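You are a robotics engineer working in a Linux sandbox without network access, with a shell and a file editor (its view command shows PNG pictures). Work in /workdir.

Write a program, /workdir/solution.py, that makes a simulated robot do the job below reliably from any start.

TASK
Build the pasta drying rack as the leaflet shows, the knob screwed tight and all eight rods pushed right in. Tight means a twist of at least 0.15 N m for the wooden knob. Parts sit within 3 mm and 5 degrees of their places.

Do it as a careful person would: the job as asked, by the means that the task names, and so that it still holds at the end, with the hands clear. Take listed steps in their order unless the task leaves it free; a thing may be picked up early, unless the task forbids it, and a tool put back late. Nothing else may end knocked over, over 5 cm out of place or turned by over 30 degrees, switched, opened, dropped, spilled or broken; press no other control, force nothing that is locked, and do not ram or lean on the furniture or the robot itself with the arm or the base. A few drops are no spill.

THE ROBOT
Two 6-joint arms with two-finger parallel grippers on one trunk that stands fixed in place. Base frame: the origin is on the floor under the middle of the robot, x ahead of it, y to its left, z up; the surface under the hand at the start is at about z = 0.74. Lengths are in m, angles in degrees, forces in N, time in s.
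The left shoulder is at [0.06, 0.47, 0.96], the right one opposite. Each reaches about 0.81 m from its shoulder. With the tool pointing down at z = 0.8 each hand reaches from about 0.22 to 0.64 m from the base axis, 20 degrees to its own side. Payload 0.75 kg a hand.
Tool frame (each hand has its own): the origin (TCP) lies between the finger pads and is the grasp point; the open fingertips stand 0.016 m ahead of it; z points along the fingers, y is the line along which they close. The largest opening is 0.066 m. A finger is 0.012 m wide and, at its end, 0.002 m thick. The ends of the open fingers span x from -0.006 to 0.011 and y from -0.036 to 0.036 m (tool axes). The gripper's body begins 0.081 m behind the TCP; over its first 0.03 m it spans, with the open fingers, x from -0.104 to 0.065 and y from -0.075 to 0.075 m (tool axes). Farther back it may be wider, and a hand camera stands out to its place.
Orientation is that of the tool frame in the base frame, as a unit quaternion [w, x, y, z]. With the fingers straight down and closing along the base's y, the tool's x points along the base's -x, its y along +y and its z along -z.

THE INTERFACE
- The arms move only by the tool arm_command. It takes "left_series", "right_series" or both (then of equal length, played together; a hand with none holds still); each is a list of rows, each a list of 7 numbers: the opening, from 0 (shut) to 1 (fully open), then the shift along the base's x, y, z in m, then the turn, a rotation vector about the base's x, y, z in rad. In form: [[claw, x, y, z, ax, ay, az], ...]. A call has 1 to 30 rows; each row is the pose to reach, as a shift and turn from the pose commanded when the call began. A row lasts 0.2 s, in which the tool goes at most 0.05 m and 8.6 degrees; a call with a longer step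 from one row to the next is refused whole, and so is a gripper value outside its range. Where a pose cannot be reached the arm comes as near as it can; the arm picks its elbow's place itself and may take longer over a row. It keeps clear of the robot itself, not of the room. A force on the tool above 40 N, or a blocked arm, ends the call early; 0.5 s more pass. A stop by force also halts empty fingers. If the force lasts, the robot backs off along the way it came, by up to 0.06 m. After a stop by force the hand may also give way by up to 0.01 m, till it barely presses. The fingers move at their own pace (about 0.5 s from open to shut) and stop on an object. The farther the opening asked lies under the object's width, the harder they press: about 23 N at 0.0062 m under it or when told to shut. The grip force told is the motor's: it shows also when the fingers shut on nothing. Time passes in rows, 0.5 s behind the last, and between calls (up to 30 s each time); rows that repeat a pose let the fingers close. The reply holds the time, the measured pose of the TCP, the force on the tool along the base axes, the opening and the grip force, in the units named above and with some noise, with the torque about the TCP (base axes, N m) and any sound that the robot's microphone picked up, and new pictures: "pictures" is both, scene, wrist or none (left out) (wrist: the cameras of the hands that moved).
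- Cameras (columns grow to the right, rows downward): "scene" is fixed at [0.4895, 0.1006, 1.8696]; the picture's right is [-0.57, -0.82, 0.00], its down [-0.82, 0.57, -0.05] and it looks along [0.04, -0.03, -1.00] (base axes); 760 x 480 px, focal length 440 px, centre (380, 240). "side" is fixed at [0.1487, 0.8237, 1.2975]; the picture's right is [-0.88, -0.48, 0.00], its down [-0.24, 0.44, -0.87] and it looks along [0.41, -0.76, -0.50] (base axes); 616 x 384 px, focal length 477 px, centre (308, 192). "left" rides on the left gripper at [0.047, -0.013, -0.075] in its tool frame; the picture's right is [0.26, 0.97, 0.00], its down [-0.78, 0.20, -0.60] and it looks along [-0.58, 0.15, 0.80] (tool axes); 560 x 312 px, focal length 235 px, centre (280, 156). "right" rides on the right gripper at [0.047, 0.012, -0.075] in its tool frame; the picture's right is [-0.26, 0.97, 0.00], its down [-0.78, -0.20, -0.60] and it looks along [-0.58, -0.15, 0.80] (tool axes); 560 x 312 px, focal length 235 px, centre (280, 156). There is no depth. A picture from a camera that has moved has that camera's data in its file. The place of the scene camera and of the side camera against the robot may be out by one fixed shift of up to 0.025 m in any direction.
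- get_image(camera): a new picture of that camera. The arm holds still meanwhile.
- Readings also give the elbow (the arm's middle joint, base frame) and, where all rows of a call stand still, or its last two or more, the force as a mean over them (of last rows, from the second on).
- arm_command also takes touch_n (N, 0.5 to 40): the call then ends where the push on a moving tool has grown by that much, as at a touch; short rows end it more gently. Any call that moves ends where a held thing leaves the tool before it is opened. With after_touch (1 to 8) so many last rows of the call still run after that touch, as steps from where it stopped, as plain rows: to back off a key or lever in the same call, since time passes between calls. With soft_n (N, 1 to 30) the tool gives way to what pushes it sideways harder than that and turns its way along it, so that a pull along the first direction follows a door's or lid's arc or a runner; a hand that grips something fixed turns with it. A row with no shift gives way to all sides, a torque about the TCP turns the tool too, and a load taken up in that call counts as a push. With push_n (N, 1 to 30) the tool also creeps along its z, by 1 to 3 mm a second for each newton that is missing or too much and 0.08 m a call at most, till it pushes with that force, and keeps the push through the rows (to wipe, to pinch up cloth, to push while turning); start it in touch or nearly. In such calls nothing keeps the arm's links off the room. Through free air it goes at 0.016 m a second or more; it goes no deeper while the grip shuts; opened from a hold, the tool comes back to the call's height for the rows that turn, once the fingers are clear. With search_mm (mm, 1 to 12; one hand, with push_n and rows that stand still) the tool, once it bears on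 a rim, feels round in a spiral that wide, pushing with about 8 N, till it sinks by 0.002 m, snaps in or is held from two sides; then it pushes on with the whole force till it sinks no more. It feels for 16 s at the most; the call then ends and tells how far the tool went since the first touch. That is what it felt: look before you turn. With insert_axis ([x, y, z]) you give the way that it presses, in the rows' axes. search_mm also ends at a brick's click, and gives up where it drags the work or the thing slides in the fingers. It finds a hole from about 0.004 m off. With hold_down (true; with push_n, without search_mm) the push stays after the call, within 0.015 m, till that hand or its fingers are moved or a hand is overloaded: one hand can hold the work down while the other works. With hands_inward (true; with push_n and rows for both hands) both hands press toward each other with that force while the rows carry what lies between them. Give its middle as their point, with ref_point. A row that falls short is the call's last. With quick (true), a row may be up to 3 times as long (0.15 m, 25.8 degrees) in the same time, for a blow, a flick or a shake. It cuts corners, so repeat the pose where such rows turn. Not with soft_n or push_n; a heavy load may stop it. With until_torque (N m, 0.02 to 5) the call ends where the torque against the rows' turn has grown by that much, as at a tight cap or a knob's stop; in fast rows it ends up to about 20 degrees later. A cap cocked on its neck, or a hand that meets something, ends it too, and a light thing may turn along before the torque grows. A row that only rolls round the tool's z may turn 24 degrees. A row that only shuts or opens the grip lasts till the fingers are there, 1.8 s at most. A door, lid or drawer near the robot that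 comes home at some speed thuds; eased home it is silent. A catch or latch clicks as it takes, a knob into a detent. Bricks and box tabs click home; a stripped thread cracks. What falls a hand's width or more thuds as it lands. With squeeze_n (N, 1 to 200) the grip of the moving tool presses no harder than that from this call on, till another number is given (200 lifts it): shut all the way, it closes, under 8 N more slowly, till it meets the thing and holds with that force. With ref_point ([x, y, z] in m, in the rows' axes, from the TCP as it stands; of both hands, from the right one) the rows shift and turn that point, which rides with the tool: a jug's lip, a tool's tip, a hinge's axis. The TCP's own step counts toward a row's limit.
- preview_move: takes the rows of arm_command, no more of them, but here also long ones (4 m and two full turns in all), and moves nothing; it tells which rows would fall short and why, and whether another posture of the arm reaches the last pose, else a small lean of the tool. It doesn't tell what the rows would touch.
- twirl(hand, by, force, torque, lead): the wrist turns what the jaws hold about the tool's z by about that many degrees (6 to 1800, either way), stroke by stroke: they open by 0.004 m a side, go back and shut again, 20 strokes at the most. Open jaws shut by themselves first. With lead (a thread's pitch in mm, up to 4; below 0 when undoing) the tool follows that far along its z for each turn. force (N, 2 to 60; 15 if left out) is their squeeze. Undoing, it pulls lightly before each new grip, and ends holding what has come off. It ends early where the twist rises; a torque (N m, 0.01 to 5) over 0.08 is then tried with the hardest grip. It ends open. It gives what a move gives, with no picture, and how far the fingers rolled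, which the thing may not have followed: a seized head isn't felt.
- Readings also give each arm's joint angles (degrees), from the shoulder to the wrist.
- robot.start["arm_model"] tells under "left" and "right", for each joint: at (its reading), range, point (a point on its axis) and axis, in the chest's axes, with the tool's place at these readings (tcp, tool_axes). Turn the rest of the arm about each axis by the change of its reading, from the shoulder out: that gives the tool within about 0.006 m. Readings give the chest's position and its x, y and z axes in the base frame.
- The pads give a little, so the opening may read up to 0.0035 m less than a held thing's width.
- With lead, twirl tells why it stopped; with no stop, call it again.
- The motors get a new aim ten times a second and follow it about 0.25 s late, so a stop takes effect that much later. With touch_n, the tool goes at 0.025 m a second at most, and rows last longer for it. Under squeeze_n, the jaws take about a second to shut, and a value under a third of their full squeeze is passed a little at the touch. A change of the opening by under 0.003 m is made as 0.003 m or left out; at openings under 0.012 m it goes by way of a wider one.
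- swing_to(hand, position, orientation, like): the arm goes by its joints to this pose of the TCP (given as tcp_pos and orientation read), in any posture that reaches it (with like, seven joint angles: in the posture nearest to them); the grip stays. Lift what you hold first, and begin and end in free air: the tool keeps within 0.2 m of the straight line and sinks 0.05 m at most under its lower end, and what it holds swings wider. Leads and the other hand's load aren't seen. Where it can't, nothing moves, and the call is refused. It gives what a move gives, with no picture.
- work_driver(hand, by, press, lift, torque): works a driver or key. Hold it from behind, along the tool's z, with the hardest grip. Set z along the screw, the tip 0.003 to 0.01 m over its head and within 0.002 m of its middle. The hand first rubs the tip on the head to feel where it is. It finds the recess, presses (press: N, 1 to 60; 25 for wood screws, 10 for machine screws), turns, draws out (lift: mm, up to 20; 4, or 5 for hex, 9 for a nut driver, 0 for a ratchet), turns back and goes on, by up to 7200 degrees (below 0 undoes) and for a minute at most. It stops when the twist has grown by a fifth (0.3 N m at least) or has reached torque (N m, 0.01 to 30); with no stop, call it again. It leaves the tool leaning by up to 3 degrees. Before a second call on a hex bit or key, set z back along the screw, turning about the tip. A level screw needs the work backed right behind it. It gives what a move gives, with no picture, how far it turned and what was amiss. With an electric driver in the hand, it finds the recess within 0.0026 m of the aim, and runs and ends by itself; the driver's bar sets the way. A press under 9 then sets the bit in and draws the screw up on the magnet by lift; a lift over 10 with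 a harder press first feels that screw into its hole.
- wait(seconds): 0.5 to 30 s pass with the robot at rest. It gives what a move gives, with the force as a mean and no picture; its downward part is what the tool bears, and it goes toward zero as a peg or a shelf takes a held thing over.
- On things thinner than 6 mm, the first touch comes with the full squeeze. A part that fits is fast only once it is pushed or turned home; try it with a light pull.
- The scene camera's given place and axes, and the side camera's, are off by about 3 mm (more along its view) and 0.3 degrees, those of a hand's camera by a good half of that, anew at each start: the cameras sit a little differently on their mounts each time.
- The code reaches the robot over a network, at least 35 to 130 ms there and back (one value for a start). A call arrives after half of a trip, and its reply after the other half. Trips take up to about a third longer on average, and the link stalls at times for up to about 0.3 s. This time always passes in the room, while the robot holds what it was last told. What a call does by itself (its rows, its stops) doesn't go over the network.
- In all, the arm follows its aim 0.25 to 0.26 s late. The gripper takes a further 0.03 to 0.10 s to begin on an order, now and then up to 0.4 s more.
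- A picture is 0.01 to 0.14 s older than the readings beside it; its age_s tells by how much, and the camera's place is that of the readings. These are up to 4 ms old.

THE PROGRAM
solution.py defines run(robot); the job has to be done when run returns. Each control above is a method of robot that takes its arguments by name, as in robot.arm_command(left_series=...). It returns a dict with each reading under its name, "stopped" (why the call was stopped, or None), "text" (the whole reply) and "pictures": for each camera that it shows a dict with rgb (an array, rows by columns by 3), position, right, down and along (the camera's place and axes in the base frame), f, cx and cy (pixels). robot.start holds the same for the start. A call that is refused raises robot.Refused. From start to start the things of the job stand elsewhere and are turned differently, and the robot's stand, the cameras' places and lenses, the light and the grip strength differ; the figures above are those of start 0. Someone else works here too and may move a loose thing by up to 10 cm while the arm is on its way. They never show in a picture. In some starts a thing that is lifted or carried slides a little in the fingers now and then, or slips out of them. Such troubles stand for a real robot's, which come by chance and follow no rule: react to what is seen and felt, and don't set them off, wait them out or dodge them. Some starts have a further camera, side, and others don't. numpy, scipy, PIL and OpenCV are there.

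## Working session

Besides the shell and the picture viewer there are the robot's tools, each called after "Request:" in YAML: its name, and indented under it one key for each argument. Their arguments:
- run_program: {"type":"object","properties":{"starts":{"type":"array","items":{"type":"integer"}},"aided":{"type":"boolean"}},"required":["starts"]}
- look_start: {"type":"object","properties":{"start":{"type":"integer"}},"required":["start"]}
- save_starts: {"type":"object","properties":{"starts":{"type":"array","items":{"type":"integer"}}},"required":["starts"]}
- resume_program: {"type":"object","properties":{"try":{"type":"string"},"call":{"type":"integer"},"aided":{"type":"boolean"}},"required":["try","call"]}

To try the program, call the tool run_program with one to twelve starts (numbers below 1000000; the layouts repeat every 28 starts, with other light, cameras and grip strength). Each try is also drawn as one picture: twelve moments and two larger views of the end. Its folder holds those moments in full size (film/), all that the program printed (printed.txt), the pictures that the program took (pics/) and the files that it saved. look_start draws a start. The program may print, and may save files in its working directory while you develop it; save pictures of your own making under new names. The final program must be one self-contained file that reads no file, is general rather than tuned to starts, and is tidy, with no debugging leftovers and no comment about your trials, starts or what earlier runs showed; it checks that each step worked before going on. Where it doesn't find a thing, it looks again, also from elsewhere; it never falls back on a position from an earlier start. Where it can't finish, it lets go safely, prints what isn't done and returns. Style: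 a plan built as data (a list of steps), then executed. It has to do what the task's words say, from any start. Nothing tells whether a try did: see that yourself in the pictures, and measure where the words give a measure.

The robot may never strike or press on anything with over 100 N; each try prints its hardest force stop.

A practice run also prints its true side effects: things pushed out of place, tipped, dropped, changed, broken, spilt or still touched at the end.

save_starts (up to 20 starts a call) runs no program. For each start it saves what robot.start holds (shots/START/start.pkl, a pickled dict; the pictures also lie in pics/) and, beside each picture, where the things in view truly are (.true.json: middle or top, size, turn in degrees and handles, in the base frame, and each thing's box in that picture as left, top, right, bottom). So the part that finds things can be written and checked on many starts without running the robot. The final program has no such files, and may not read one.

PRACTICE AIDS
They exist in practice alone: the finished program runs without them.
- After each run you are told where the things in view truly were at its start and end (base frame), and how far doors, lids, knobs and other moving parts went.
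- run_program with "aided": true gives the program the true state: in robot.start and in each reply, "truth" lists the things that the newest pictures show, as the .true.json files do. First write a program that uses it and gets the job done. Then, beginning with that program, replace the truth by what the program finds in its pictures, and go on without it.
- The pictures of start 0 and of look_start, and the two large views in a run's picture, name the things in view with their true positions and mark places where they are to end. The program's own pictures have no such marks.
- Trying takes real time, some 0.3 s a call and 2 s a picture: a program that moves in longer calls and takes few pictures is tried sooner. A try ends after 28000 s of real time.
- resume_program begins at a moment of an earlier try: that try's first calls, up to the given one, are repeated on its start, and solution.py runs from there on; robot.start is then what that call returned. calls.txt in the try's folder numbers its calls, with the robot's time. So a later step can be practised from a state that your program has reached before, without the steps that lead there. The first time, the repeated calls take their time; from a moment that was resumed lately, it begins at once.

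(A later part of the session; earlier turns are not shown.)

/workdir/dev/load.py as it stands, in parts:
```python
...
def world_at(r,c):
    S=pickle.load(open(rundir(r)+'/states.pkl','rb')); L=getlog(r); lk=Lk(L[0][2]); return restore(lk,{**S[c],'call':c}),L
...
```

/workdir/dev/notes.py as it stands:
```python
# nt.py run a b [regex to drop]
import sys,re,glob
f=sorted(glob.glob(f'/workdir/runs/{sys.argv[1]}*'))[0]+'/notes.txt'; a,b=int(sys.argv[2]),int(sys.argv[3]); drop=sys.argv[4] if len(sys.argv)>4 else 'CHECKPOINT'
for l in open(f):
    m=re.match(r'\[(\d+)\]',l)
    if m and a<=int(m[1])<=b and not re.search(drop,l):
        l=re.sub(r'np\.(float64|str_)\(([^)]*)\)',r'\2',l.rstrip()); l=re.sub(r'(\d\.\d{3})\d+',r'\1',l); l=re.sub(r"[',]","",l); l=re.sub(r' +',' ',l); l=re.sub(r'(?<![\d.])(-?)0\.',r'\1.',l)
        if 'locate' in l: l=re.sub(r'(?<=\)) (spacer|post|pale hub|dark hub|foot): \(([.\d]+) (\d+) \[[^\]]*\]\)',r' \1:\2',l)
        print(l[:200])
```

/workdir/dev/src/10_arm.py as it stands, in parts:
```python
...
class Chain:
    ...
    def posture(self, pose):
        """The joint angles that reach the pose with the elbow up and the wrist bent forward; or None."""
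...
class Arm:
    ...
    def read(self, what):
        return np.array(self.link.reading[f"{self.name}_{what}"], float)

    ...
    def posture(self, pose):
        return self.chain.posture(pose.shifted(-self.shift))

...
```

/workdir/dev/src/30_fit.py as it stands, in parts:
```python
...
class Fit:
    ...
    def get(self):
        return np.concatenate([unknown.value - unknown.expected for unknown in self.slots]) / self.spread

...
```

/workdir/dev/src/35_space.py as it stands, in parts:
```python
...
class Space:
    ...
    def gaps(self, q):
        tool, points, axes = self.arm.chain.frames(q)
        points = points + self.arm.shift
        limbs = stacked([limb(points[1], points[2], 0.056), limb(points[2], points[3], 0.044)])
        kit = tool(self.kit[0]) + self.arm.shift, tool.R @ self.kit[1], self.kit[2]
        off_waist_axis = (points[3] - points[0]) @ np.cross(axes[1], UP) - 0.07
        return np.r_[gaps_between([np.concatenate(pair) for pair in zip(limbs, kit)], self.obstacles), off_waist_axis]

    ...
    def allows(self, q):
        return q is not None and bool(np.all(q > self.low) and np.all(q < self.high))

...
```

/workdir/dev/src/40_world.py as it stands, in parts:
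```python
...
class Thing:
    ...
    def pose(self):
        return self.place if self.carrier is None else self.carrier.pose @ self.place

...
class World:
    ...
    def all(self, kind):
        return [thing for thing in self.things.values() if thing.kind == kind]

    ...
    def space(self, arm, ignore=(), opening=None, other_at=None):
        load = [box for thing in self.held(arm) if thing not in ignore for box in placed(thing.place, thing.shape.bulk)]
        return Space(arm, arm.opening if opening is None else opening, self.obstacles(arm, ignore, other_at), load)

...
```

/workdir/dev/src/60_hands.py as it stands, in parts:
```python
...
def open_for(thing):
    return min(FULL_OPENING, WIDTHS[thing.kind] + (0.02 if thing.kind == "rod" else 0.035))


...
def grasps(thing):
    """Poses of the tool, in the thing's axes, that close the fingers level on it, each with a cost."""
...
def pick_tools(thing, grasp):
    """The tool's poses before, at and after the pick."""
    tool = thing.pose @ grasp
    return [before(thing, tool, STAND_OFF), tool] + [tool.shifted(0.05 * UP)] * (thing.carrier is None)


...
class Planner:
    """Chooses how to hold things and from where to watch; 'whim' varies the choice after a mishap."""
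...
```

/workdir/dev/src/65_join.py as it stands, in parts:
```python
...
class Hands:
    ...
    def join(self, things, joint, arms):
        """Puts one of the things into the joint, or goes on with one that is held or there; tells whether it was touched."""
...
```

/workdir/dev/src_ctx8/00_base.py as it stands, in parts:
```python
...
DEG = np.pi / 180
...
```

```bash
cd /workdir; cat > dev/creep.py <<'E'
import sys,pickle,glob,numpy as np
for d in sorted(glob.glob(f'/workdir/runs/{sys.argv[1]}*')):
    L=pickle.load(open(d+'/log.pkl','rb')); S={}
    for i,(n,k,r) in enumerate(L):
        T=r.get('truth') or []
        hubs={t['name']:np.array(t['centre']) for t in T if 'hub' in t['name'] and t['centre'][2]>.9}
        for t in T:
            if t['name']=='rod':
                c=np.array(t['centre'])
                for h,p in hubs.items():
                    v=c-p
                    if abs(v[2])<.008 and .095<np.hypot(*v[:2])<.104:
                        key=(h[0],int(round((np.degrees(np.arctan2(v[1],v[0]))-[x for x in T if x['name']==h][0]['yaw'])/90))%4)
                        S.setdefault(key,[]).append((r['time_s'],np.hypot(*v[:2])*1e3,v[2]*1e3))
    print(d[-8:])
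    for k,v in sorted(S.items(),key=lambda kv:kv[1][0][0]):
        v=np.array(v); t0=v[0,0]
        b=[(v[(v[:,0]>t0+a)&(v[:,0]<=t0+b),1]) for a,b in((15,100),(100,300),(300,600),(600,1000),(1000,1500),(1500,2500),(2500,9000))]
        print('  ',k,round(t0),' '.join('%.1f'%np.mean(x) if len(x) else '  - ' for x in b))
E
python3 dev/creep.py 032_start16; python3 dev/creep.py 032_start158
```

```text
start161Traceback (most recent call last):
  File "/workdir/dev/creep.py", line 14, in <module>
    S.setdefault(key,[]).append((r['time_s'],np.hypot(*v[:2])*1e3,v[2]*1e3))
                                 ~^^^^^^^^^^
KeyError: 'time_s'
Traceback (most recent call last):
  File "/workdir/dev/creep.py", line 14, in <module>
    S.setdefault(key,[]).append((r['time_s'],np.hypot(*v[:2])*1e3,v[2]*1e3))
                                 ~^^^^^^^^^^
KeyError: 'time_s'
```

```bash
cd /workdir; sed -i "s/for i,(n,k,r) in enumerate(L):/tt=0\n    for i,(n,k,r) in enumerate(L):\n        tt=r.get('time_s',tt)/; s/(r\['time_s'\],np/(tt,np/" dev/creep.py; python3 dev/creep.py 032_start16; python3 dev/creep.py 032_start158
```

```text
start161
start162
   ('p', 3) 951 98.6 98.1 99.1 99.0 99.0   -    - 
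   ('p', 1) 1030 98.3 98.2 98.1 98.0   -    -    - 
   ('p', 0) 1096 98.2 98.1 98.2 98.3   -    -    - 
   ('p', 2) 1165 98.4 98.4 98.7 98.7   -    -    - 
   ('d', 0) 1236 98.4 98.7 98.8 98.8   -    -    - 
   ('d', 2) 1333 98.2 98.3 98.3 98.1   -    -    - 
   ('d', 3) 1403 98.4 98.4 97.9 97.9   -    -    - 
   ('d', 1) 1502 97.9 98.4 98.4   -    -    -    - 
start164
   ('p', 1) 953 98.0 98.2 98.6 98.9 99.3   -    - 
   ('p', 3) 1036 98.3 97.9 98.1 98.4 98.4   -    - 
   ('p', 2) 1127 98.0 98.5 98.4 98.7 98.7   -    - 
   ('p', 0) 1186 98.4 98.6 98.3 98.4   -    -    - 
   ('d', 2) 1249 98.8 98.5 98.2 98.2   -    -    - 
   ('d', 0) 1341 97.7 98.6 98.8 98.7   -    -    - 
   ('d', 1) 1430 98.9 98.1 98.2 98.4   -    -    - 
   ('d', 3) 1518 98.8 99.2 98.8 99.7   -    -    - 
start165
   ('p', 3) 820 98.1 98.8 98.9   -    -    -    - 
   ('p', 1) 918 98.0 98.1 98.1   -    -    -    - 
   ('p', 0) 1025 98.0 98.1   -    -    -    -    - 
   ('p', 2) 1084 98.1 98.1   -    -    -    -    - 
   ('d', 2) 1142 98.3 98.3   -    -    -    -    - 
   ('d', 0) 1215 98.3   -    -    -    -    -    - 
start166
   ('p', 0) 952 97.5 98.5 98.7 99.5 99.0 99.0   - 
   ('p', 2) 1052 98.3 98.3 97.6 97.6 97.7 98.4   - 
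   ('p', 3) 1149 97.9 98.3 98.8 98.8 98.7   -    - 
   ('p', 1) 1239 98.1 98.3 98.4 98.5 98.4   -    - 
   ('d', 2) 1326 98.0 98.5 98.8 98.7 98.4   -    - 
   ('d', 0) 1404 98.4 98.8 98.7 98.5 98.4   -    - 
   ('d', 3) 1509 99.0 97.9 98.2 98.4 98.4   -    - 
   ('d', 1) 1597 98.4 98.4 98.1 98.7 98.4   -    - 
start158
   ('p', 2) 1129 99.1 99.1 99.2 99.6 98.8 98.0 98.3
   ('p', 0) 1230 98.0 98.4 98.2 98.0 98.1 98.8 98.9
   ('p', 1) 1323 98.2 98.3 98.0 98.6 98.4 98.5 98.7
   ('p', 3) 1675 100.6 99.5 99.7 99.9 98.2 98.3 98.5
   ('d', 2) 1900 98.8 98.6 98.2 98.0 98.5 98.4 98.3
   ('d', 0) 2064 98.3 98.1 98.6 98.5 98.4 98.5 99.1
   ('d', 3) 2219 98.3 98.7 98.0 98.2 98.5 98.3 98.4
   ('d', 1) 2297 98.5 98.2 98.6 98.2 98.3 98.6 98.6
```

View /workdir/runs/032_start165/film/11_1271s.png

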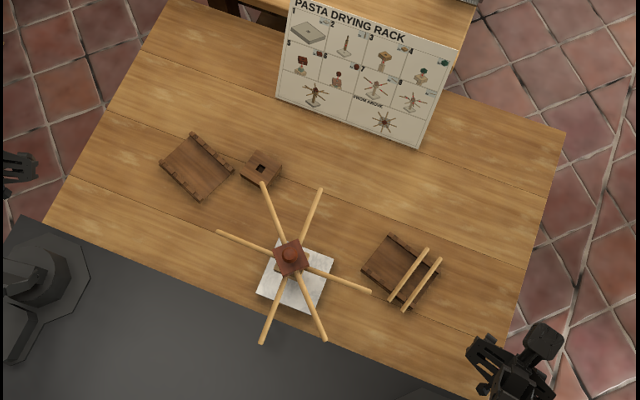

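```bash
cd /workdir; grep -E 'fetch|drag |shift' runs/032_start165/notes.txt | cut -c1-200; cat dev/dry.py
```

```text
[40] drag right [[0.472, -0.093], [0.428, -0.085], [0.385, -0.076], [0.341, -0.067], [0.298, -0.059]] []
[60] fetch post 0.0 left [ 0.   -7.52 82.73] 70
[97] fetch pale hub 0.1 right [ 5.14  0.   22.68] 40
[137] fetch spacer 0.4 right [ 5.66 -0.   21.9 ] 45
[186] fetch dark hub 0.5 left [ 0.    4.   23.84] 30
[222] fetch knob 0.0 right [-0.51  1.29 28.88] 10
[372] fetch rod 5 0.1 left [-7.89  0.   23.65] 10
[409] fetch rod 4 0.0 right [ -7.54  -0.   -22.32] 20
[482] fetch rod 6 0.1 left [-7.88  0.   23.62] 10
[525] fetch rod 3 0.0 right [ -7.58   0.   -22.43] 20
[567] fetch rod 7 0.1 left [-7.87  0.   23.59] 10
[597] fetch rod 8 1.0 left [-7.88  0.   26.36] 10
[640] shift rod 2
[648] shift rod 2
[653] shift rod 1
[658] shift rod 1
[663] shift rod 1
[668] shift rod 2
# dry.py a b : whole plan with an ideal robot and perfect perception
exec(open('/workdir/dev/load.py').read())
import types
VERB=len(sys.argv)>3
N=[]; VT=float(os.environ.get('VT',7))
def note(*a):
    N.append(a)
    if VERB and a[0] not in('settle','misfit','enter','pushed','turn','closed','shortfall','dragged','inspect'): print('   ',*a)
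def keep_fit(*a): pass
def checkpoint(*a): pass
def servo_log(*a): pass
def truth_of(*a): return None
Chain.slack=lambda s,q:(np.zeros(6),np.zeros(6))
STIFFNESS=np.full(6,1e9)
class Fake:
    class Refused(Exception): pass
    def __init__(s,st):
        s.start=dict(st); s.r=dict(st); s.t=0; s.calls=0; s.pics=0; s.turned=0
        s.ch={h:Chain(st,h) for h in HANDS}; s.q={h:np.array(st[h+'_joint angles'])[MOVING_JOINTS]*DEG for h in HANDS}; s.g={h:1. for h in HANDS}
    def reply(s,dt):
        s.t+=dt+.6; s.calls+=1; r={'stopped':None,'time_s':s.t}
        for h in HANDS:
            r[h+'_joint angles']=np.insert(s.q[h]/DEG,2,0); r[h+'_tcp_pos']=s.ch[h].pose(s.q[h]).p
            r[h+'_moment']=[0,0,.3 if s.turned>7*2*np.pi else 0]
        return r
    def arm_command(s,**k):
        h=[h for h in HANDS if h+'_series' in k][0]; rows=np.array(k[h+'_series']); P=s.ch[h].pose(s.q[h]); q0=s.q[h]
        for row in rows:
            q=s.ch[h].posture(Pose(P.p+row[1:4],turn(row[4:])@P.R))
            if q is None or np.abs(q-s.q[h]).max()>1: print('BAD ROW',h,s.q[h]/DEG,q); q=s.q[h] if q is None else q
            s.q[h]=q
        if s.g[h]==0 and np.abs(q0-s.q[h])[:5].max()<.01 and s.W.things['knob'].carrier is s.W.things['post']: s.turned+=abs(q0[5]-s.q[h][5])
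        r=s.reply(.2*len(rows))
        if rows[-1,0]!=s.g[h]:
            s.g[h]=rows[-1,0]; r[h+'_opening']=s.g[h]*.066
            if s.g[h]==0:
                p=s.ch[h].pose(s.q[h])((0,0,.008)); t=min((t for t in s.W.things.values() if t.kind in WIDTHS),key=lambda t:min(norm(t.pose((0,0,z))-p) for z in GRIP_POINTS[t.kind]))
                r[h+'_opening']=WIDTHS[t.kind]-.001 if min(norm(t.pose((0,0,z))-p) for z in GRIP_POINTS[t.kind])<.025 else 0
        return r
    def swing_to(s,hand,position,orientation,like):
        s.q[hand]=np.array(like)[MOVING_JOINTS]*DEG; return s.reply(1.5)
def shoot(s,n): s.link.robot.pics+=1; return types.SimpleNamespace(name=n)
_V={}; _view=World.view
def fview(s,shot):
    if shot.name not in HANDS: return shot
    if shot.name not in _V:
        v=View(s.link.robot.start['pictures'][shot.name],s.mounts[shot.name]); v.mask_fingers(Pose(),FULL_OPENING); v.name=shot.name; _V[shot.name]=v
    return _V[shot.name]
World.find_ends=lambda *a:0; World.shoot=shoot; World.view=fview; World.gauge=lambda s,v,r:len(v)>2 or len(N)%3>0
Joint.beyond=lambda s,c:0.
def locate(s,views,things,wide=1):
    return types.SimpleNamespace(sightings=[],match={t.name:1 for t in things},seen={t.name:99 for t in things},places={t:t.seat if t.name=='knob' and t.seat and not t.arm else t.place for t in things})
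World.locate=locate; Lookout.review=lambda s:None
def dry(k):
    st=pickle.load(open(f'/workdir/shots/{k}/start.pkl','rb')); F=Fake(st); W=World(Link(F)); F.W=W
    TT={}
    for f in glob.glob(f'/workdir/shots/{k}/pics/*.true.json'):
        for t in json.load(open(f))['things']: TT[t['name'],tuple(t['centre'])]=t
    T=truth_things([t for t in TT.values() if t['name']!='leaflet'])
    def survey(s):
        W.things={n:Thing(n,P) for n,P in T.items() if n in SHAPES or n[:3] in('rod','res')}
        v=View(st['pictures']['scene'],W.overhead); W.things['leaflet']=Thing('leaflet',Search(v,'leaflet').best()[1])
        for a in W.arms.values(): a.rest(); W.park(a)
    Lookout.survey=survey; N.clear(); t0=time.process_time()
    if len(T)<17: print(k,'only',sorted(T)); return
    try: build(Rack(W),PLAN)
    except Exception: print(traceback.format_exc()[-900:])
    print(k,'cpu',round(time.process_time()-t0),'sim',round(F.t),'calls',F.calls,'pics',F.pics,'foot',W.things['foot'].pose.p[:2],[a[3] for a in N if a[0]=='drag'],[a[1] for a in N if a[0]=='shift'],'fetch',[a[1:3] for a in N if a[0]=='fetch' and a[2]>3],'vant',' '.join(str((a[2],*a[3])).replace(' ','').replace('0.','.').replace('np.float64','') for a in N if a[0]=='vantage' and (not a[3] or a[3][1]) and a[2]>VT),set(str(a[1]) for a in N if a[0]=='TROUBLE'),flush=True)
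if __name__=='__main__':
  for k in (range(int(sys.argv[1]),int(sys.argv[2])) if ',' not in sys.argv[1] else eval(sys.argv[1])): dry(k)
```

```bash
cd /workdir; cat > dev/t30.py <<'E'
exec(open('/workdir/dev/load.py').read())
W,L=world_at('032_start165',640)
for n,k,r in L[:641]: W.link.reading.update(r)
P=Planner(W)
for n in('rod 1','rod 2'):
    t=W.things[n]; print(n,t.pose.p,t.pose.R[:,2],t.missing)
    for arm in W.arms.values():
        sp=W.space(arm,[t],open_for(t),other_at=[]); out=[]
        for c,g in grasps(t):
            tools=pick_tools(t,g); qs=[arm.posture(x) for x in tools]
            if any(q is None for q in qs): out.append('none'); continue
            if not all(sp.allows(q) for q in qs): out.append('lim'); continue
            gp=np.min([sp.gaps(q) for q in qs],0); out.append((round(gp.min()*1e3,1),int(gp.argmin()),round(180-tools[1].lean/DEG),round(max(map(sp.awkward,qs)),1)))
        print(arm.name,out.count('none'),out.count('lim'),[o for o in out if not isinstance(o,str)])
for t in W.things.values(): print(t.name,t.pose.p,t.carrier and t.carrier.name)
E
python3 dev/t30.py
```

```text
rod 1 [ 0.4  -0.36  0.76] [ 0.95 -0.31 -0.08] False
left 111 0 []
right 10 3 [(np.float64(-24.2), 4, 60, 0.4), (np.float64(-11.6), 4, 55, 0.1), (np.float64(-4.7), 8, 50, 0.0), (np.float64(-2.6), 8, 45, 0.0), (np.float64(-0.5), 8, 40, 0.0), (np.float64(1.2), 9, 35, 0.0), (np.float64(1.2), 9, 30, 0.0), (np.float64(1.2), 9, 20, 0.0), (np.float64(1.2), 9, 10, 0.0), (np.float64(1.2), 9, 0, 0.0), (np.float64(1.2), 9, 10, 0.3), (np.float64(1.2), 9, 20, 1.4), (np.float64(1.2), 9, 30, 0.5), (np.float64(0.5), 8, 35, 0.1), (np.float64(-1.5), 8, 40, 0.3), (np.float64(-3.6), 8, 45, 1.1), (np.float64(-72.7), 1, 90, 1.0), (np.float64(-26.1), 4, 60, 0.9), (np.float64(-13.5), 4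, 55, 0.4), (np.float64(-5.7), 8, 50, 0.1), (np.float64(-3.6), 8, 45, 0.0), (np.float64(-1.5), 8, 40, 0.0), (np.float64(0.5), 8, 35, 0.0), (np.float64(1.3), 9, 30, 0.0), (np.float64(1.3), 9, 20, 0.0), (np.float64(1.3), 9, 10, 0.0), (np.float64(1.3), 9, 0, 0.0), (np.float64(1.3), 9, 10, 0.1), (np.float64(1.3), 9, 20, 1.4), (np.float64(1.3), 9, 30, 0.8), (np.float64(-0.6), 8, 35, 0.1), (np.float64(-2.6), 8, 40, 0.1), (np.float64(-4.6), 8, 45, 0.8), (np.float64(-15.5), 4, 55, 0.9), (np.float64(-6.4), 8, 50, 0.3), (np.float64(-4.7), 8, 45, 0.0), (np.float64(-2.6), 8, 40, 0.0), (np.float64(-0.5), 8, 35, 0.0), (np.float64(1.5), 9, 30, 0.0), (np.float64(1.4), 9, 20, 0.0), (np.float64(1.4), 9, 10, 0.0), (np.float64(1.4), 9, 0, 0.0), (np.float64(1.4), 9, 10, 0.0), (np.float64(1.4), 9, 20, 1.3), (np.float64(0.4), 8, 30, 1.0), (np.float64(-1.6), 8, 35, 0.3), (np.float64(-88.4), 4, 90, 0.2), (np.float64(-69.7), 4, 80, 0.1), (np.float64(-48.0), 4, 70, 0.3), (np.float64(-37.5), 4, 60, 0.4), (np.float64(-38.2), 4, 55, 0.4), (np.float64(-37.4), 4, 50, 0.3), (np.float64(-26.6), 4, 45, 0.3), (np.float64(-15.1), 4, 40, 0.2), (np.float64(-4.3), 4, 35, 0.1), (np.float64(1.2), 14, 30, 0.5), (np.float64(1.2), 14, 20, 1.4), (np.float64(1.2), 14, 10, 0.3), (np.float64(1.2), 14, 0, 0.0), (np.float64(1.2), 14, 10, 0.0), (np.float64(1.2), 14, 20, 0.0), (np.float64(1.2), 14, 30, 0.0), (np.float64(1.2), 14, 35, 0.1), (np.float64(0.1), 13, 40, 0.1), (np.float64(-1.9), 13, 45, 0.1), (np.float64(-14.4), 4, 55, 0.2), (np.float64(-13.7), 4, 50, 0.2), (np.float64(-10.8), 4, 45, 0.1), (np.float64(-3.3), 13, 40, 0.1), (np.float64(-1.2), 13, 35, 0.1), (np.float64(0.9), 13, 30, 0.8), (np.float64(1.3), 14, 20, 1.4), (np.float64(1.3), 14, 10, 0.1), (np.float64(1.3), 14, 0, 0.0), (np.float64(1.3), 14, 10, 0.0), (np.float64(1.3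), 14, 20, 0.0), (np.float64(1.3), 14, 30, 0.1), (np.float64(1.1), 13, 35, 0.1), (np.float64(-0.9), 13, 40, 0.1), (np.float64(-3.0), 13, 45, 0.1), (np.float64(-5.0), 13, 50, 0.1), (np.float64(-6.5), 13, 55, 0.4), (np.float64(-6.7), 13, 50, 0.1), (np.float64(-6.4), 13, 45, 0.0), (np.float64(-4.3), 13, 40, 0.0), (np.float64(-2.2), 13, 35, 0.3), (np.float64(-0.1), 13, 30, 1.0), (np.float64(1.4), 14, 20, 1.3), (np.float64(1.4), 14, 10, 0.0), (np.float64(1.4), 14, 0, 0.0), (np.float64(1.4), 14, 10, 0.0), (np.float64(1.4), 14, 20, 0.0), (np.float64(1.5), 14, 30, 0.1), (np.float64(0.0), 13, 35, 0.1), (np.float64(-2.0), 13, 40, 0.1), (np.float64(-4.0), 13, 45, 0.1), (np.float64(-6.0), 13, 50, 0.3), (np.float64(-6.4), 13, 55, 0.9)]
rod 2 [ 0.41 -0.32  0.76] [ 0.95 -0.3  -0.04] False
left 113 0 []
right 9 7 [(np.float64(-15.5), 4, 55, 0.2), (np.float64(-6.7), 13, 50, 0.0), (np.float64(-6.7), 13, 45, 0.0), (np.float64(-6.7), 13, 40, 0.0), (np.float64(-5.4), 13, 35, 0.0), (np.float64(-3.4), 13, 30, 0.0), (np.float64(0.5), 13, 20, 0.0), (np.float64(1.2), 14, 10, 0.0), (np.float64(1.2), 14, 0, 0.0), (np.float64(1.1), 14, 10, 0.1), (np.float64(-3.3), 3, 20, 0.6), (np.float64(-10.0), 1, 30, 0.2), (np.float64(-6.9), 13, 35, 0.0), (np.float64(-7.0), 13, 40, 0.0), (np.float64(-7.0), 13, 45, 0.3), (np.float64(-8.3), 12, 50, 1.0), (np.float64(-16.4), 4, 55, 0.5), (np.float64(-6.6), 13, 50, 0.1), (np.float64(-6.6), 13, 45, 0.0), (np.float64(-6.5), 13, 40, 0.0), (np.float64(-4.4), 13, 35, 0.0), (np.float64(-2.2), 13, 30, 0.0), (np.float64(1.3), 14, 20, 0.0), (np.float64(1.3), 14, 10, 0.0), (np.float64(1.3), 14, 0, 0.0), (np.float64(1.3), 14, 10, 0.0), (np.float64(-1.4), 13, 20, 0.6), (np.float64(-7.9), 1, 30, 0.3), (np.float64(-18.4), 1, 35, 0.0), (np.float64(-6.8), 13, 40, 0.0), (np.float64(-6.8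), 13, 45, 0.2), (np.float64(-7.2), 12, 50, 0.8), (np.float64(-6.4), 13, 50, 0.5), (np.float64(-6.4), 13, 45, 0.1), (np.float64(-4.8), 13, 40, 0.0), (np.float64(-2.5), 13, 35, 0.0), (np.float64(-0.3), 13, 30, 0.0), (np.float64(1.4), 14, 20, 0.0), (np.float64(1.4), 14, 10, 0.0), (np.float64(1.4), 14, 0, 0.0), (np.float64(1.4), 14, 10, 0.0), (np.float64(0.5), 13, 20, 0.5), (np.float64(-3.4), 13, 30, 0.5), (np.float64(-5.5), 13, 35, 0.1), (np.float64(-12.0), 1, 40, 0.0), (np.float64(-92.3), 4, 90, 0.1), (np.float64(-73.6), 4, 80, 0.0), (np.float64(-51.9), 4, 70, 0.0), (np.float64(-28.7), 4, 60, 0.0), (np.float64(-29.4), 4, 55, 0.0), (np.float64(-28.6), 4, 50, 0.0), (np.float64(-22.9), 4, 45, 0.0), (np.float64(-10.6), 4, 40, 0.0), (np.float64(-6.9), 8, 35, 0.0), (np.float64(-10.0), 1, 30, 0.2), (np.float64(-3.3), 3, 20, 0.6), (np.float64(1.0), 8, 10, 0.1), (np.float64(1.2), 9, 0, 0.0), (np.float64(1.2), 9, 10, 0.0), (np.float64(0.8), 8, 20, 0.0), (np.float64(-2.9), 8, 30, 0.0), (np.float64(-4.9), 8, 35, 0.0), (np.float64(-6.7), 8, 40, 0.0), (np.float64(-28.9), 4, 60, 0.0), (np.float64(-16.4), 4, 55, 0.0), (np.float64(-7.2), 7, 50, 0.0), (np.float64(-6.8), 8, 45, 0.0), (np.float64(-6.8), 8, 40, 0.0), (np.float64(-18.4), 1, 35, 0.0), (np.float64(-7.9), 1, 30, 0.3), (np.float64(-1.8), 8, 20, 0.6), (np.float64(1.3), 9, 10, 0.0), (np.float64(1.3), 9, 0, 0.0), (np.float64(1.3), 9, 10, 0.0), (np.float64(1.3), 9, 20, 0.0), (np.float64(-1.8), 8, 30, 0.0), (np.float64(-3.9), 8, 35, 0.0), (np.float64(-5.9), 8, 40, 0.0), (np.float64(-6.6), 8, 45, 0.0), (np.float64(-6.6), 8, 50, 0.1), (np.float64(-6.6), 8, 55, 0.5), (np.float64(-17.3), 4, 55, 0.0), (np.float64(-7.1), 1, 50, 0.0), (np.float64(-9.2), 1, 45, 0.0), (np.float64(-12.0), 1, 40, 0.0), (np.float64(-6.2), 8, 35, 0.1), (np.float64(-4.0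), 8, 30, 0.5), (np.float64(0.1), 8, 20, 0.5), (np.float64(1.4), 9, 10, 0.0), (np.float64(1.4), 9, 0, 0.0), (np.float64(1.4), 9, 10, 0.0), (np.float64(1.4), 9, 20, 0.0), (np.float64(0.1), 8, 30, 0.0), (np.float64(-2.0), 8, 35, 0.0), (np.float64(-4.2), 8, 40, 0.0), (np.float64(-6.4), 8, 45, 0.1), (np.float64(-6.4), 8, 50, 0.5)]
leaflet [ 0.75 -0.03  0.74] None
foot [ 0.3  -0.07  0.74] None
rest 1 [ 0.42 -0.3   0.74] None
rod 1 [ 0.4  -0.36  0.76] None
rod 2 [ 0.41 -0.32  0.76] None
rod 3 [ 0.4  -0.07  0.94] pale hub
rod 4 [ 0.3  -0.16  0.94] pale hub
rest 2 [0.48 0.3  0.74] None
rod 5 [0.3  0.03 0.94] pale hub
rod 6 [ 0.2  -0.07  0.94] pale hub
rod 7 [0.37 0.   0.99] dark hub
rod 8 [ 0.23 -0.13  0.99] dark hub
spacer [ 0.3  -0.07  0.96] post
dark hub [ 0.3  -0.07  0.98] post
knob [ 0.3  -0.07  1.01] post
pale hub [ 0.3  -0.07  0.93] post
holder [0.53 0.13 0.74] None
post [ 0.3  -0.07  0.77] foot
```

```bash
cd /workdir; python3 dev/notes.py 032_start158 1143 1560 'CHECKPOINT|settle|locate|vantage|gauge' | cut -c1-150 | head -90
```

```text
[1143] shortfall rod 8 [.17 .06 1.64] True ([.406 .013 .987] 51.0 92) ([.327 .072 .99] -127.0 0)
[1143] STEP check the rods 2332.4 428
[1149] shortfall rod 1 [3.6 .16 2.54] True ([.316 .171 .938] -173.0 93) ([.327 .072 .942] -82.0 0)
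[1165] closed rod 1 10.7 25.0 [-.13 -.78 .17] ([.315 .171 .938] -172.0 93)
[1168] pushed [.53 .63 .45] .9 ([.314 .163 .945] -172.0 88) ([.327 .068 .88] -172.0 2)
[1173] shortfall rod 1 [. .06 2.18] False ([.313 .169 .938] -171.0 93) ([.327 .072 .942] -82.0 0)
[1179] shortfall rod 1 [1.38 .14 2.1 ] True ([.313 .169 .938] -171.0 93) ([.327 .072 .942] -82.0 0)
[1181] shortfall rod 3 [-. .06 2.38] False ([.385 .151 .986] 144.0 93) ([.327 .072 .99] -127.0 0)
[1185] shortfall rod 3 [1.49 .09 2.92] True ([.385 .151 .986] 144.0 93) ([.327 .072 .99] -127.0 0)
[1191] shortfall rod 2 [2.02 .02 1.89] True ([.424 .086 .939] 99.0 93) ([.327 .072 .942] -82.0 0)
[1204] closed rod 2 10.7 25.1 [-2.08 .14 -.01] ([.425 .084 .939] 99.0 93)
[1207] pushed [.39 .66 .58] .3 ([.418 .085 .947] 97.0 87) ([.323 .071 .88] -172.0 2)
[1212] shortfall rod 2 [.46 .04 2.69] True ([.424 .085 .939] 99.0 93) ([.327 .072 .942] -82.0 0)
[1214] shortfall rod 4 [-.23 .04 3.26] False ([.249 .133 .986] -127.0 93) ([.327 .072 .99] -127.0 0)
[1221] shortfall rod 4 [6.08 .66 3.32] False ([.249 .133 .986] -127.0 93) ([.327 .072 .99] -127.0 0)
[1227] shortfall rod 4 [3.35 .1 2.77] True ([.249 .133 .986] -127.0 93) ([.327 .072 .99] -127.0 0)
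[1238] closed rod 4 10.7 25.0 [ .27 .04 -.49] ([.249 .132 .986] -127.0 93)
[1241] pushed [-6.02 4.31 1.23] -4.6 ([.257 .123 .995] -127.0 87) ([.331 .069 .881] -172.0 3)
[1246] pushed [-3.3 1.51 .89] -.7 ([.257 .122 .995] -127.0 87) ([.331 .068 .881] -172.0 3)
[1251] shortfall rod 4 [-. .03 2.5 ] False ([.249 .131 .986] -126.0 93) ([.327 .072 .99] -127.0 0)
[1257] shortfall rod 4 [1.39 .12 2.17] True ([.249 .131 .986] -126.0 93) ([.327 .072 .99] -127.0 0)
[1265] shortfall rod 5 [-.98 .16 2.47] False ([.341 -.025 .938] -179.0 87) ([.327 .072 .942] -82.0 0)
[1272] shortfall rod 5 [-.54 .2 2.57] True ([.341 -.025 .938] -179.0 87) ([.327 .072 .942] -82.0 0)
[1274] shortfall rod 7 [-. .1 2.48] False ([.267 -.006 .986] 143.0 87) ([.327 .072 .99] -127.0 0)
[1281] shortfall rod 7 [-.18 .1 3.24] True ([.267 -.006 .986] 143.0 87) ([.327 .072 .99] -127.0 0)
[1283] shortfall rod 6 [-1.98 .3 2.73] False ([.228 .058 .938] 7.0 93) ([.327 .072 .942] -82.0 0)
[1290] shortfall rod 6 [3.2 .12 2.22] True ([.228 .058 .938] 7.0 93) ([.327 .072 .942] -82.0 0)
[1301] closed rod 6 10.7 25.1 [ .14 .09 -1.21] ([.228 .057 .938] 13.0 93)
[1304] pushed [1.11 .45 2.12] .5 ([.233 .055 .948] -167.0 86) ([.33 .071 .88] -171.0 2)
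[1307] pushed [.33 .49 1.1 ] 1.7 ([.234 .058 .947] -171.0 87) ([.331 .072 .88] -172.0 2)
[1312] shortfall rod 6 [-. .19 2.52] False ([.23 .058 .938] 7.0 93) ([.327 .072 .942] -82.0 0)
[1317] shortfall rod 6 [.67 .1 2.21] True ([.23 .058 .938] 7.0 93) ([.327 .072 .942] -82.0 0)
[1319] shortfall rod 8 [-.01 .07 2.26] False ([.407 .014 .986] 52.0 93) ([.327 .072 .99] -127.0 0)
[1323] shortfall rod 8 [-2.34 .17 2.72] False ([.407 .014 .986] 52.0 93) ([.327 .072 .99] -127.0 0)
[1329] shortfall rod 8 [.46 .11 2. ] True ([.407 .014 .986] 52.0 93) ([.327 .072 .99] -127.0 0)
[1336] shortfall rod 1 [2.38 .13 2.19] True ([.313 .169 .939] -171.0 93) ([.327 .072 .942] -82.0 0)
[1348] closed rod 1 10.7 25.2 [ .67 -1.02 .38] ([.313 .17 .939] -171.0 93)
[1351] pushed [.62 2.07 .45] .3 ([.314 .163 .945] -172.0 88) ([.328 .068 .88] -172.0 2)
[1356] shortfall rod 1 [. .06 2.2 ] False ([.312 .169 .938] -170.0 93) ([.327 .072 .942] -82.0 0)
[1362] shortfall rod 1 [2.72 .13 2.24] True ([.312 .169 .938] -170.0 93) ([.327 .072 .942] -82.0 0)
[1374] closed rod 1 10.7 25.1 [-1.15 .54 -.32] ([.311 .169 .939] -169.0 92)
[1377] pushed [.35 .67 .87] .4 ([.312 .163 .946] -172.0 88) ([.327 .068 .88] -172.0 2)
[1382] shortfall rod 1 [. .06 2.22] False ([.313 .169 .938] -171.0 93) ([.327 .072 .942] -82.0 0)
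[1388] shortfall rod 1 [1.53 .12 2.11] True ([.313 .169 .938] -171.0 93) ([.327 .072 .942] -82.0 0)
[1390] shortfall rod 3 [-. .06 2.36] False ([.385 .151 .986] 143.0 93) ([.327 .072 .99] -127.0 0)
[1394] shortfall rod 3 [.49 .04 2.89] True ([.385 .151 .986] 143.0 93) ([.327 .072 .99] -127.0 0)
[1400] shortfall rod 2 [1.96 .06 2.27] True ([.424 .086 .938] 99.0 93) ([.327 .072 .942] -82.0 0)
[1406] shortfall rod 4 [4.24 .3 2.48] False ([.249 .131 .986] -126.0 93) ([.327 .072 .99] -127.0 0)
[1412] shortfall rod 4 [3.97 .2 2.22] True ([.249 .131 .986] -126.0 93) ([.327 .072 .99] -127.0 0)
[1423] closed rod 4 10.7 24.8 [ .24 -.52 -.37] ([.249 .131 .986] -126.0 93)
[1426] pushed [-3.74 1.77 1.45] -3.3 ([.257 .124 .995] -127.0 87) ([.331 .069 .881] -172.0 3)
[1429] pushed [-3.83 1.15 1.04] -1.5 ([.257 .121 .996] -127.0 87) ([.332 .067 .881] -172.0 3)
[1432] pushed [-7.26 .75 2.65] -2.3 ([.257 .119 .994] -126.0 89) ([.332 .066 .882] -172.0 3)
[1435] pushed [-8.02 1.11 .67] .9 ([.26 .117 .997] -128.0 88) ([.333 .064 .883] -172.0 4)
[1440] shortfall rod 4 [-. .04 2.51] False ([.249 .131 .986] -126.0 93) ([.327 .071 .99] -127.0 0)
[1446] shortfall rod 4 [1.32 .16 2.29] True ([.249 .131 .986] -126.0 93) ([.327 .071 .99] -127.0 0)
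[1454] shortfall rod 5 [-1.58 .11 2.7 ] False ([.341 -.026 .938] -179.0 87) ([.327 .072 .942] -82.0 0)
[1461] shortfall rod 5 [-1.01 .25 2.66] True ([.341 -.026 .938] -179.0 87) ([.327 .072 .942] -82.0 0)
[1463] shortfall rod 7 [-.01 .1 2.58] False ([.267 -.007 .986] 144.0 87) ([.327 .071 .99] -127.0 0)
[1470] shortfall rod 7 [-.32 .08 3.07] True ([.267 -.007 .986] 144.0 87) ([.327 .071 .99] -127.0 0)
[1472] shortfall rod 6 [.01 .17 2.4 ] False ([.23 .057 .938] 7.0 93) ([.327 .072 .942] -82.0 0)
[1479] shortfall rod 6 [1.43 .04 2. ] True ([.23 .057 .938] 7.0 93) ([.327 .072 .942] -82.0 0)
[1481] shortfall rod 8 [-.01 .14 2.17] False ([.407 .014 .986] 51.0 93) ([.327 .071 .99] -127.0 0)
[1485] shortfall rod 8 [1.14 .04 2.43] True ([.407 .014 .986] 51.0 93) ([.327 .071 .99] -127.0 0)
[1491] shortfall rod 1 [1.86 .1 2.14] True ([.313 .169 .938] -171.0 93) ([.327 .072 .942] -82.0 0)
[1493] shortfall rod 3 [. .06 2.25] False ([.386 .15 .986] 143.0 93) ([.327 .071 .99] -127.0 0)
[1497] shortfall rod 3 [.4 .02 3.1 ] True ([.386 .15 .986] 143.0 93) ([.327 .071 .99] -127.0 0)
[1503] shortfall rod 2 [1.16 .07 2.13] True ([.425 .085 .938] 99.0 93) ([.327 .072 .942] -82.0 0)
[1509] shortfall rod 4 [2.72 .28 2.44] False ([.249 .131 .986] -126.0 93) ([.327 .071 .99] -127.0 0)
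[1515] shortfall rod 4 [9.39 .43 2.31] True ([.249 .131 .986] -126.0 93) ([.327 .071 .99] -127.0 0)
[1521] TROUBLE the fingers have no room at the rod 4
[1529] review foot 1.37
[1535] shortfall rod 1 [-.36 .35 1.76] True ([.313 .169 .938] -171.0 93) ([.327 .072 .942] -82.0 0)
[1537] shortfall rod 3 [. .16 2.17] False ([.386 .15 .986] 143.0 93) ([.327 .071 .99] -127.0 0)
[1541] shortfall rod 3 [.2 .03 3.06] True ([.386 .15 .986] 143.0 93) ([.327 .071 .99] -127.0 0)
[1547] shortfall rod 2 [1.93 .05 2.03] True ([.425 .085 .938] 99.0 93) ([.327 .072 .942] -82.0 0)
[1549] shortfall rod 4 [-. .01 2.29] False ([.249 .131 .986] -126.0 93) ([.327 .071 .99] -127.0 0)
[1553] shortfall rod 4 [1.82 .18 2.42] True ([.249 .131 .986] -126.0 93) ([.327 .071 .99] -127.0 0)
```

```bash
cd /workdir; python3 dev/notes.py 032_start158 633 900 'CHECKPOINT|settle|locate|gauge' | cut -c1-170 | head -70
```

```text
[633] shortfall rod 2 [-.2 .05 1.86] True ([.424 .087 .939] 100.0 92) ([.327 .072 .942] -81.0 0)
[633] STEP push rod 4 into the pale hub 1331.4 196
[633] fetch rod 6 .2 right [-7.49 . 27.82] 20
[636] ends rod 6 -20 12.0 True
[638] ends rod 6 -4 .3 False
[641] closed rod 6 10.7 25.1 [1.14 .65 .81] ([.457 -.251 .76] -98.0 90)
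[645] vantage left 2.6 ([.0 .1 .2] 94 19 190 .0)
[651] ends rod 6 -3 1.7 False
[651] misfit 22.1 2.9 1.2 39 ([.196 .054 .944] -82.0 90) ([.327 .072 .88] -171.0 0)
[660] misfit 4.5 1.5 .5 22 ([.212 .058 .946] -83.0 89) ([.327 .072 .88] -171.0 0)
[671] misfit 4.2 2.3 .4 21 ([.212 .057 .946] -83.0 89) ([.327 .072 .88] -171.0 0)
[676] misfit 4.4 .7 .2 21 ([.212 .059 .948] -83.0 89) ([.327 .072 .88] -171.0 0)
[679] enter 0 True 3.9 1.7 -.3 1.6 ([.218 .062 .946] -84.0 88) ([.331 .073 .88] -171.0 2)
[682] enter 1 True 4.0 1.5 -.2 2.0 ([.218 .061 .947] -83.0 88) ([.331 .073 .88] -171.0 2)
[685] enter 2 True 3.6 3.1 .1 2.2 ([.219 .061 .948] -83.0 88) ([.331 .073 .881] -171.0 2)
[688] ends rod 6 2 2.0 False
[688] misfit 6.6 3.1 .4 24 ([.206 .055 .95] -83.0 88) ([.327 .072 .88] -171.0 0)
[696] misfit 6.9 .7 1.0 24 ([.208 .059 .95] -84.0 88) ([.327 .072 .88] -171.0 0)
[704] ends rod 6 0 .0 False
[704] misfit 14.1 3.8 .2 31 ([.198 .058 .949] -83.0 89) ([.327 .072 .88] -171.0 0)
[707] misfit 4.1 1.8 .4 21 ([.209 .057 .946] -83.0 89) ([.327 .072 .88] -171.0 0)
[715] misfit 2.6 .4 .1 20 ([.209 .059 .946] -83.0 89) ([.327 .072 .88] -171.0 0)
[718] enter 0 True -.6 3.8 .6 2.3 ([.218 .061 .947] -83.0 89) ([.331 .072 .88] -171.0 2)
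[721] enter 1 True -2.1 .2 .0 1.1 ([.219 .059 .947] -83.0 89) ([.331 .072 .88] -171.0 2)
[724] enter 2 True -2.2 .7 .5 1.0 ([.219 .059 .946] -82.0 89) ([.331 .072 .88] -171.0 2)
[727] ends rod 6 1 .7 False
[727] misfit 16.0 3.4 .1 33 ([.196 .054 .948] -83.0 89) ([.327 .072 .88] -171.0 0)
[730] misfit 3.0 .2 .2 20 ([.207 .059 .948] -83.0 89) ([.327 .072 .88] -171.0 0)
[733] enter 0 True -1.5 3.2 2.0 2.2 ([.218 .062 .948] -83.0 89) ([.331 .072 .88] -171.0 2)
[736] enter 1 True -3.1 1.4 -.0 .9 ([.219 .06 .946] -82.0 89) ([.331 .072 .88] -171.0 2)
[741] pushed [9. 5.76 1.06] .9 ([.222 .064 .947] -83.0 90) ([.334 .074 .882] -171.0 3)
[744] pushed [14.16 1.56 2.39] 6.0 ([.223 .064 .948] -83.0 89) ([.334 .074 .882] -171.0 3)
[747] pushed [13.99 1.84 4.81] 5.7 ([.223 .064 .945] -81.0 91) ([.334 .074 .882] -171.0 3)
[750] pushed [12.76 4.17 2.68] 5.0 ([.223 .064 .947] -82.0 90) ([.334 .074 .882] -171.0 3)
[753] ends rod 6 1 1.2 False
[753] misfit 15.0 3.9 .6 32 ([.197 .058 .949] -83.0 90) ([.327 .072 .88] -171.0 0)
[762] misfit 2.4 .6 .2 19 ([.209 .058 .947] -83.0 89) ([.327 .072 .88] -171.0 0)
[765] enter 0 True -2.6 1.0 .8 1.3 ([.219 .06 .946] -83.0 89) ([.331 .072 .88] -171.0 2)
[768] enter 1 True -3.4 .8 -.6 .7 ([.219 .06 .945] -83.0 89) ([.331 .072 .88] -171.0 2)
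[771] pushed [16.11 2.4 3.04] 6.7 ([.222 .062 .946] -83.0 90) ([.333 .073 .882] -171.0 3)
[774] pushed [14.9 .71 1.63] 5.0 ([.221 .062 .947] -83.0 89) ([.333 .074 .881] -171.0 3)
[777] pushed [13.29 1.26 3.83] 3.9 ([.221 .062 .943] -81.0 92) ([.333 .074 .881] -171.0 3)
[780] pushed [13.59 2.36 2.42] 3.6 ([.22 .063 .946] -82.0 89) ([.332 .074 .881] -171.0 3)
[781] TROUBLE the rod 6 does not go in
[788] review foot 1.47
[790] vantage left 4.2 ([.0 .2 .2] 105 34 205 .0)
[796] ends rod 6 -4 4.0 True
[796] misfit 22.0 14.0 1.0 39 ([.193 .063 .958] 162.0 88) ([.327 .072 .88] -171.0 0)
[799] misfit 18.4 .6 1.1 35 ([.195 .055 .947] 142.0 88) ([.327 .072 .88] -171.0 0)
[808] misfit 2.5 1.3 .1 20 ([.21 .056 .946] 143.0 88) ([.327 .072 .88] -171.0 0)
[816] misfit .2 .8 .2 17 ([.21 .055 .948] 147.0 88) ([.327 .072 .88] -171.0 0)
[819] enter 0 True -3.5 .6 -.7 .7 ([.219 .058 .947] 156.0 88) ([.33 .073 .88] -172.0 2)
[822] pushed [-1.19 1.78 1.05] 1.0 ([.234 .059 .947] 163.0 87) ([.331 .072 .88] -171.0 2)
[827] shortfall rod 6 [5.78 .35 3.78] True ([.228 .058 .937] 7.0 94) ([.328 .072 .942] -82.0 0)
[831] vantage left 2.6 ([.0 .3] False 24 195 .0)
[833] shortfall rod 6 [3.82 .24 3.8 ] True ([.228 .058 .937] 7.0 94) ([.328 .072 .942] -82.0 0)
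[835] vantage right 4.8 ([.3 .1] False 35 253 .0)
[845] closed rod 6 10.7 25.2 [ .98 -.39 -2.39] ([.228 .057 .937] 8.0 94)
[848] pushed [-3.18 .86 .73] -1.1 ([.233 .057 .944] -171.0 89) ([.33 .072 .88] -171.0 1)
[851] pushed [-4.87 .8 1.21] -.2 ([.236 .058 .946] -169.0 88) ([.331 .072 .88] -171.0 2)
[856] shortfall rod 6 [-.01 .08 3. ] False ([.228 .058 .938] 7.0 93) ([.328 .072 .942] -82.0 0)
[860] vantage left 2.3 ([.0 .3] False 30 159 .0)
[863] shortfall rod 6 [3.12 .2 3.34] True ([.228 .058 .938] 7.0 93) ([.328 .072 .942] -82.0 0)
[865] vantage left 4.8 ([.2 .3] False 8 192 .0)
[879] closed rod 6 10.7 24.8 [-4.11 -.51 2.57] ([.228 .059 .938] 3.0 93)
[882] pushed [1.64 .49 .8 ] 2.1 ([.236 .058 .946] -168.0 88) ([.331 .072 .88] -171.0 2)
[885] pushed [2. .22 1.89] 2.6 ([.236 .057 .949] -173.0 86) ([.331 .072 .88] -171.0 2)
[888] pushed [1.41 .18 1.31] 2.5 ([.236 .059 .945] 178.0 89) ([.331 .072 .88] -171.0 2)
[891] pushed [1.54 1.27 1.02] 2.3 ([.236 .059 .946] -178.0 88) ([.331 .072 .88] -171.0 2)
[896] shortfall rod 6 [1.7 .11 2.58] True ([.229 .057 .938] 7.0 93) ([.327 .072 .942] -82.0 0)
```

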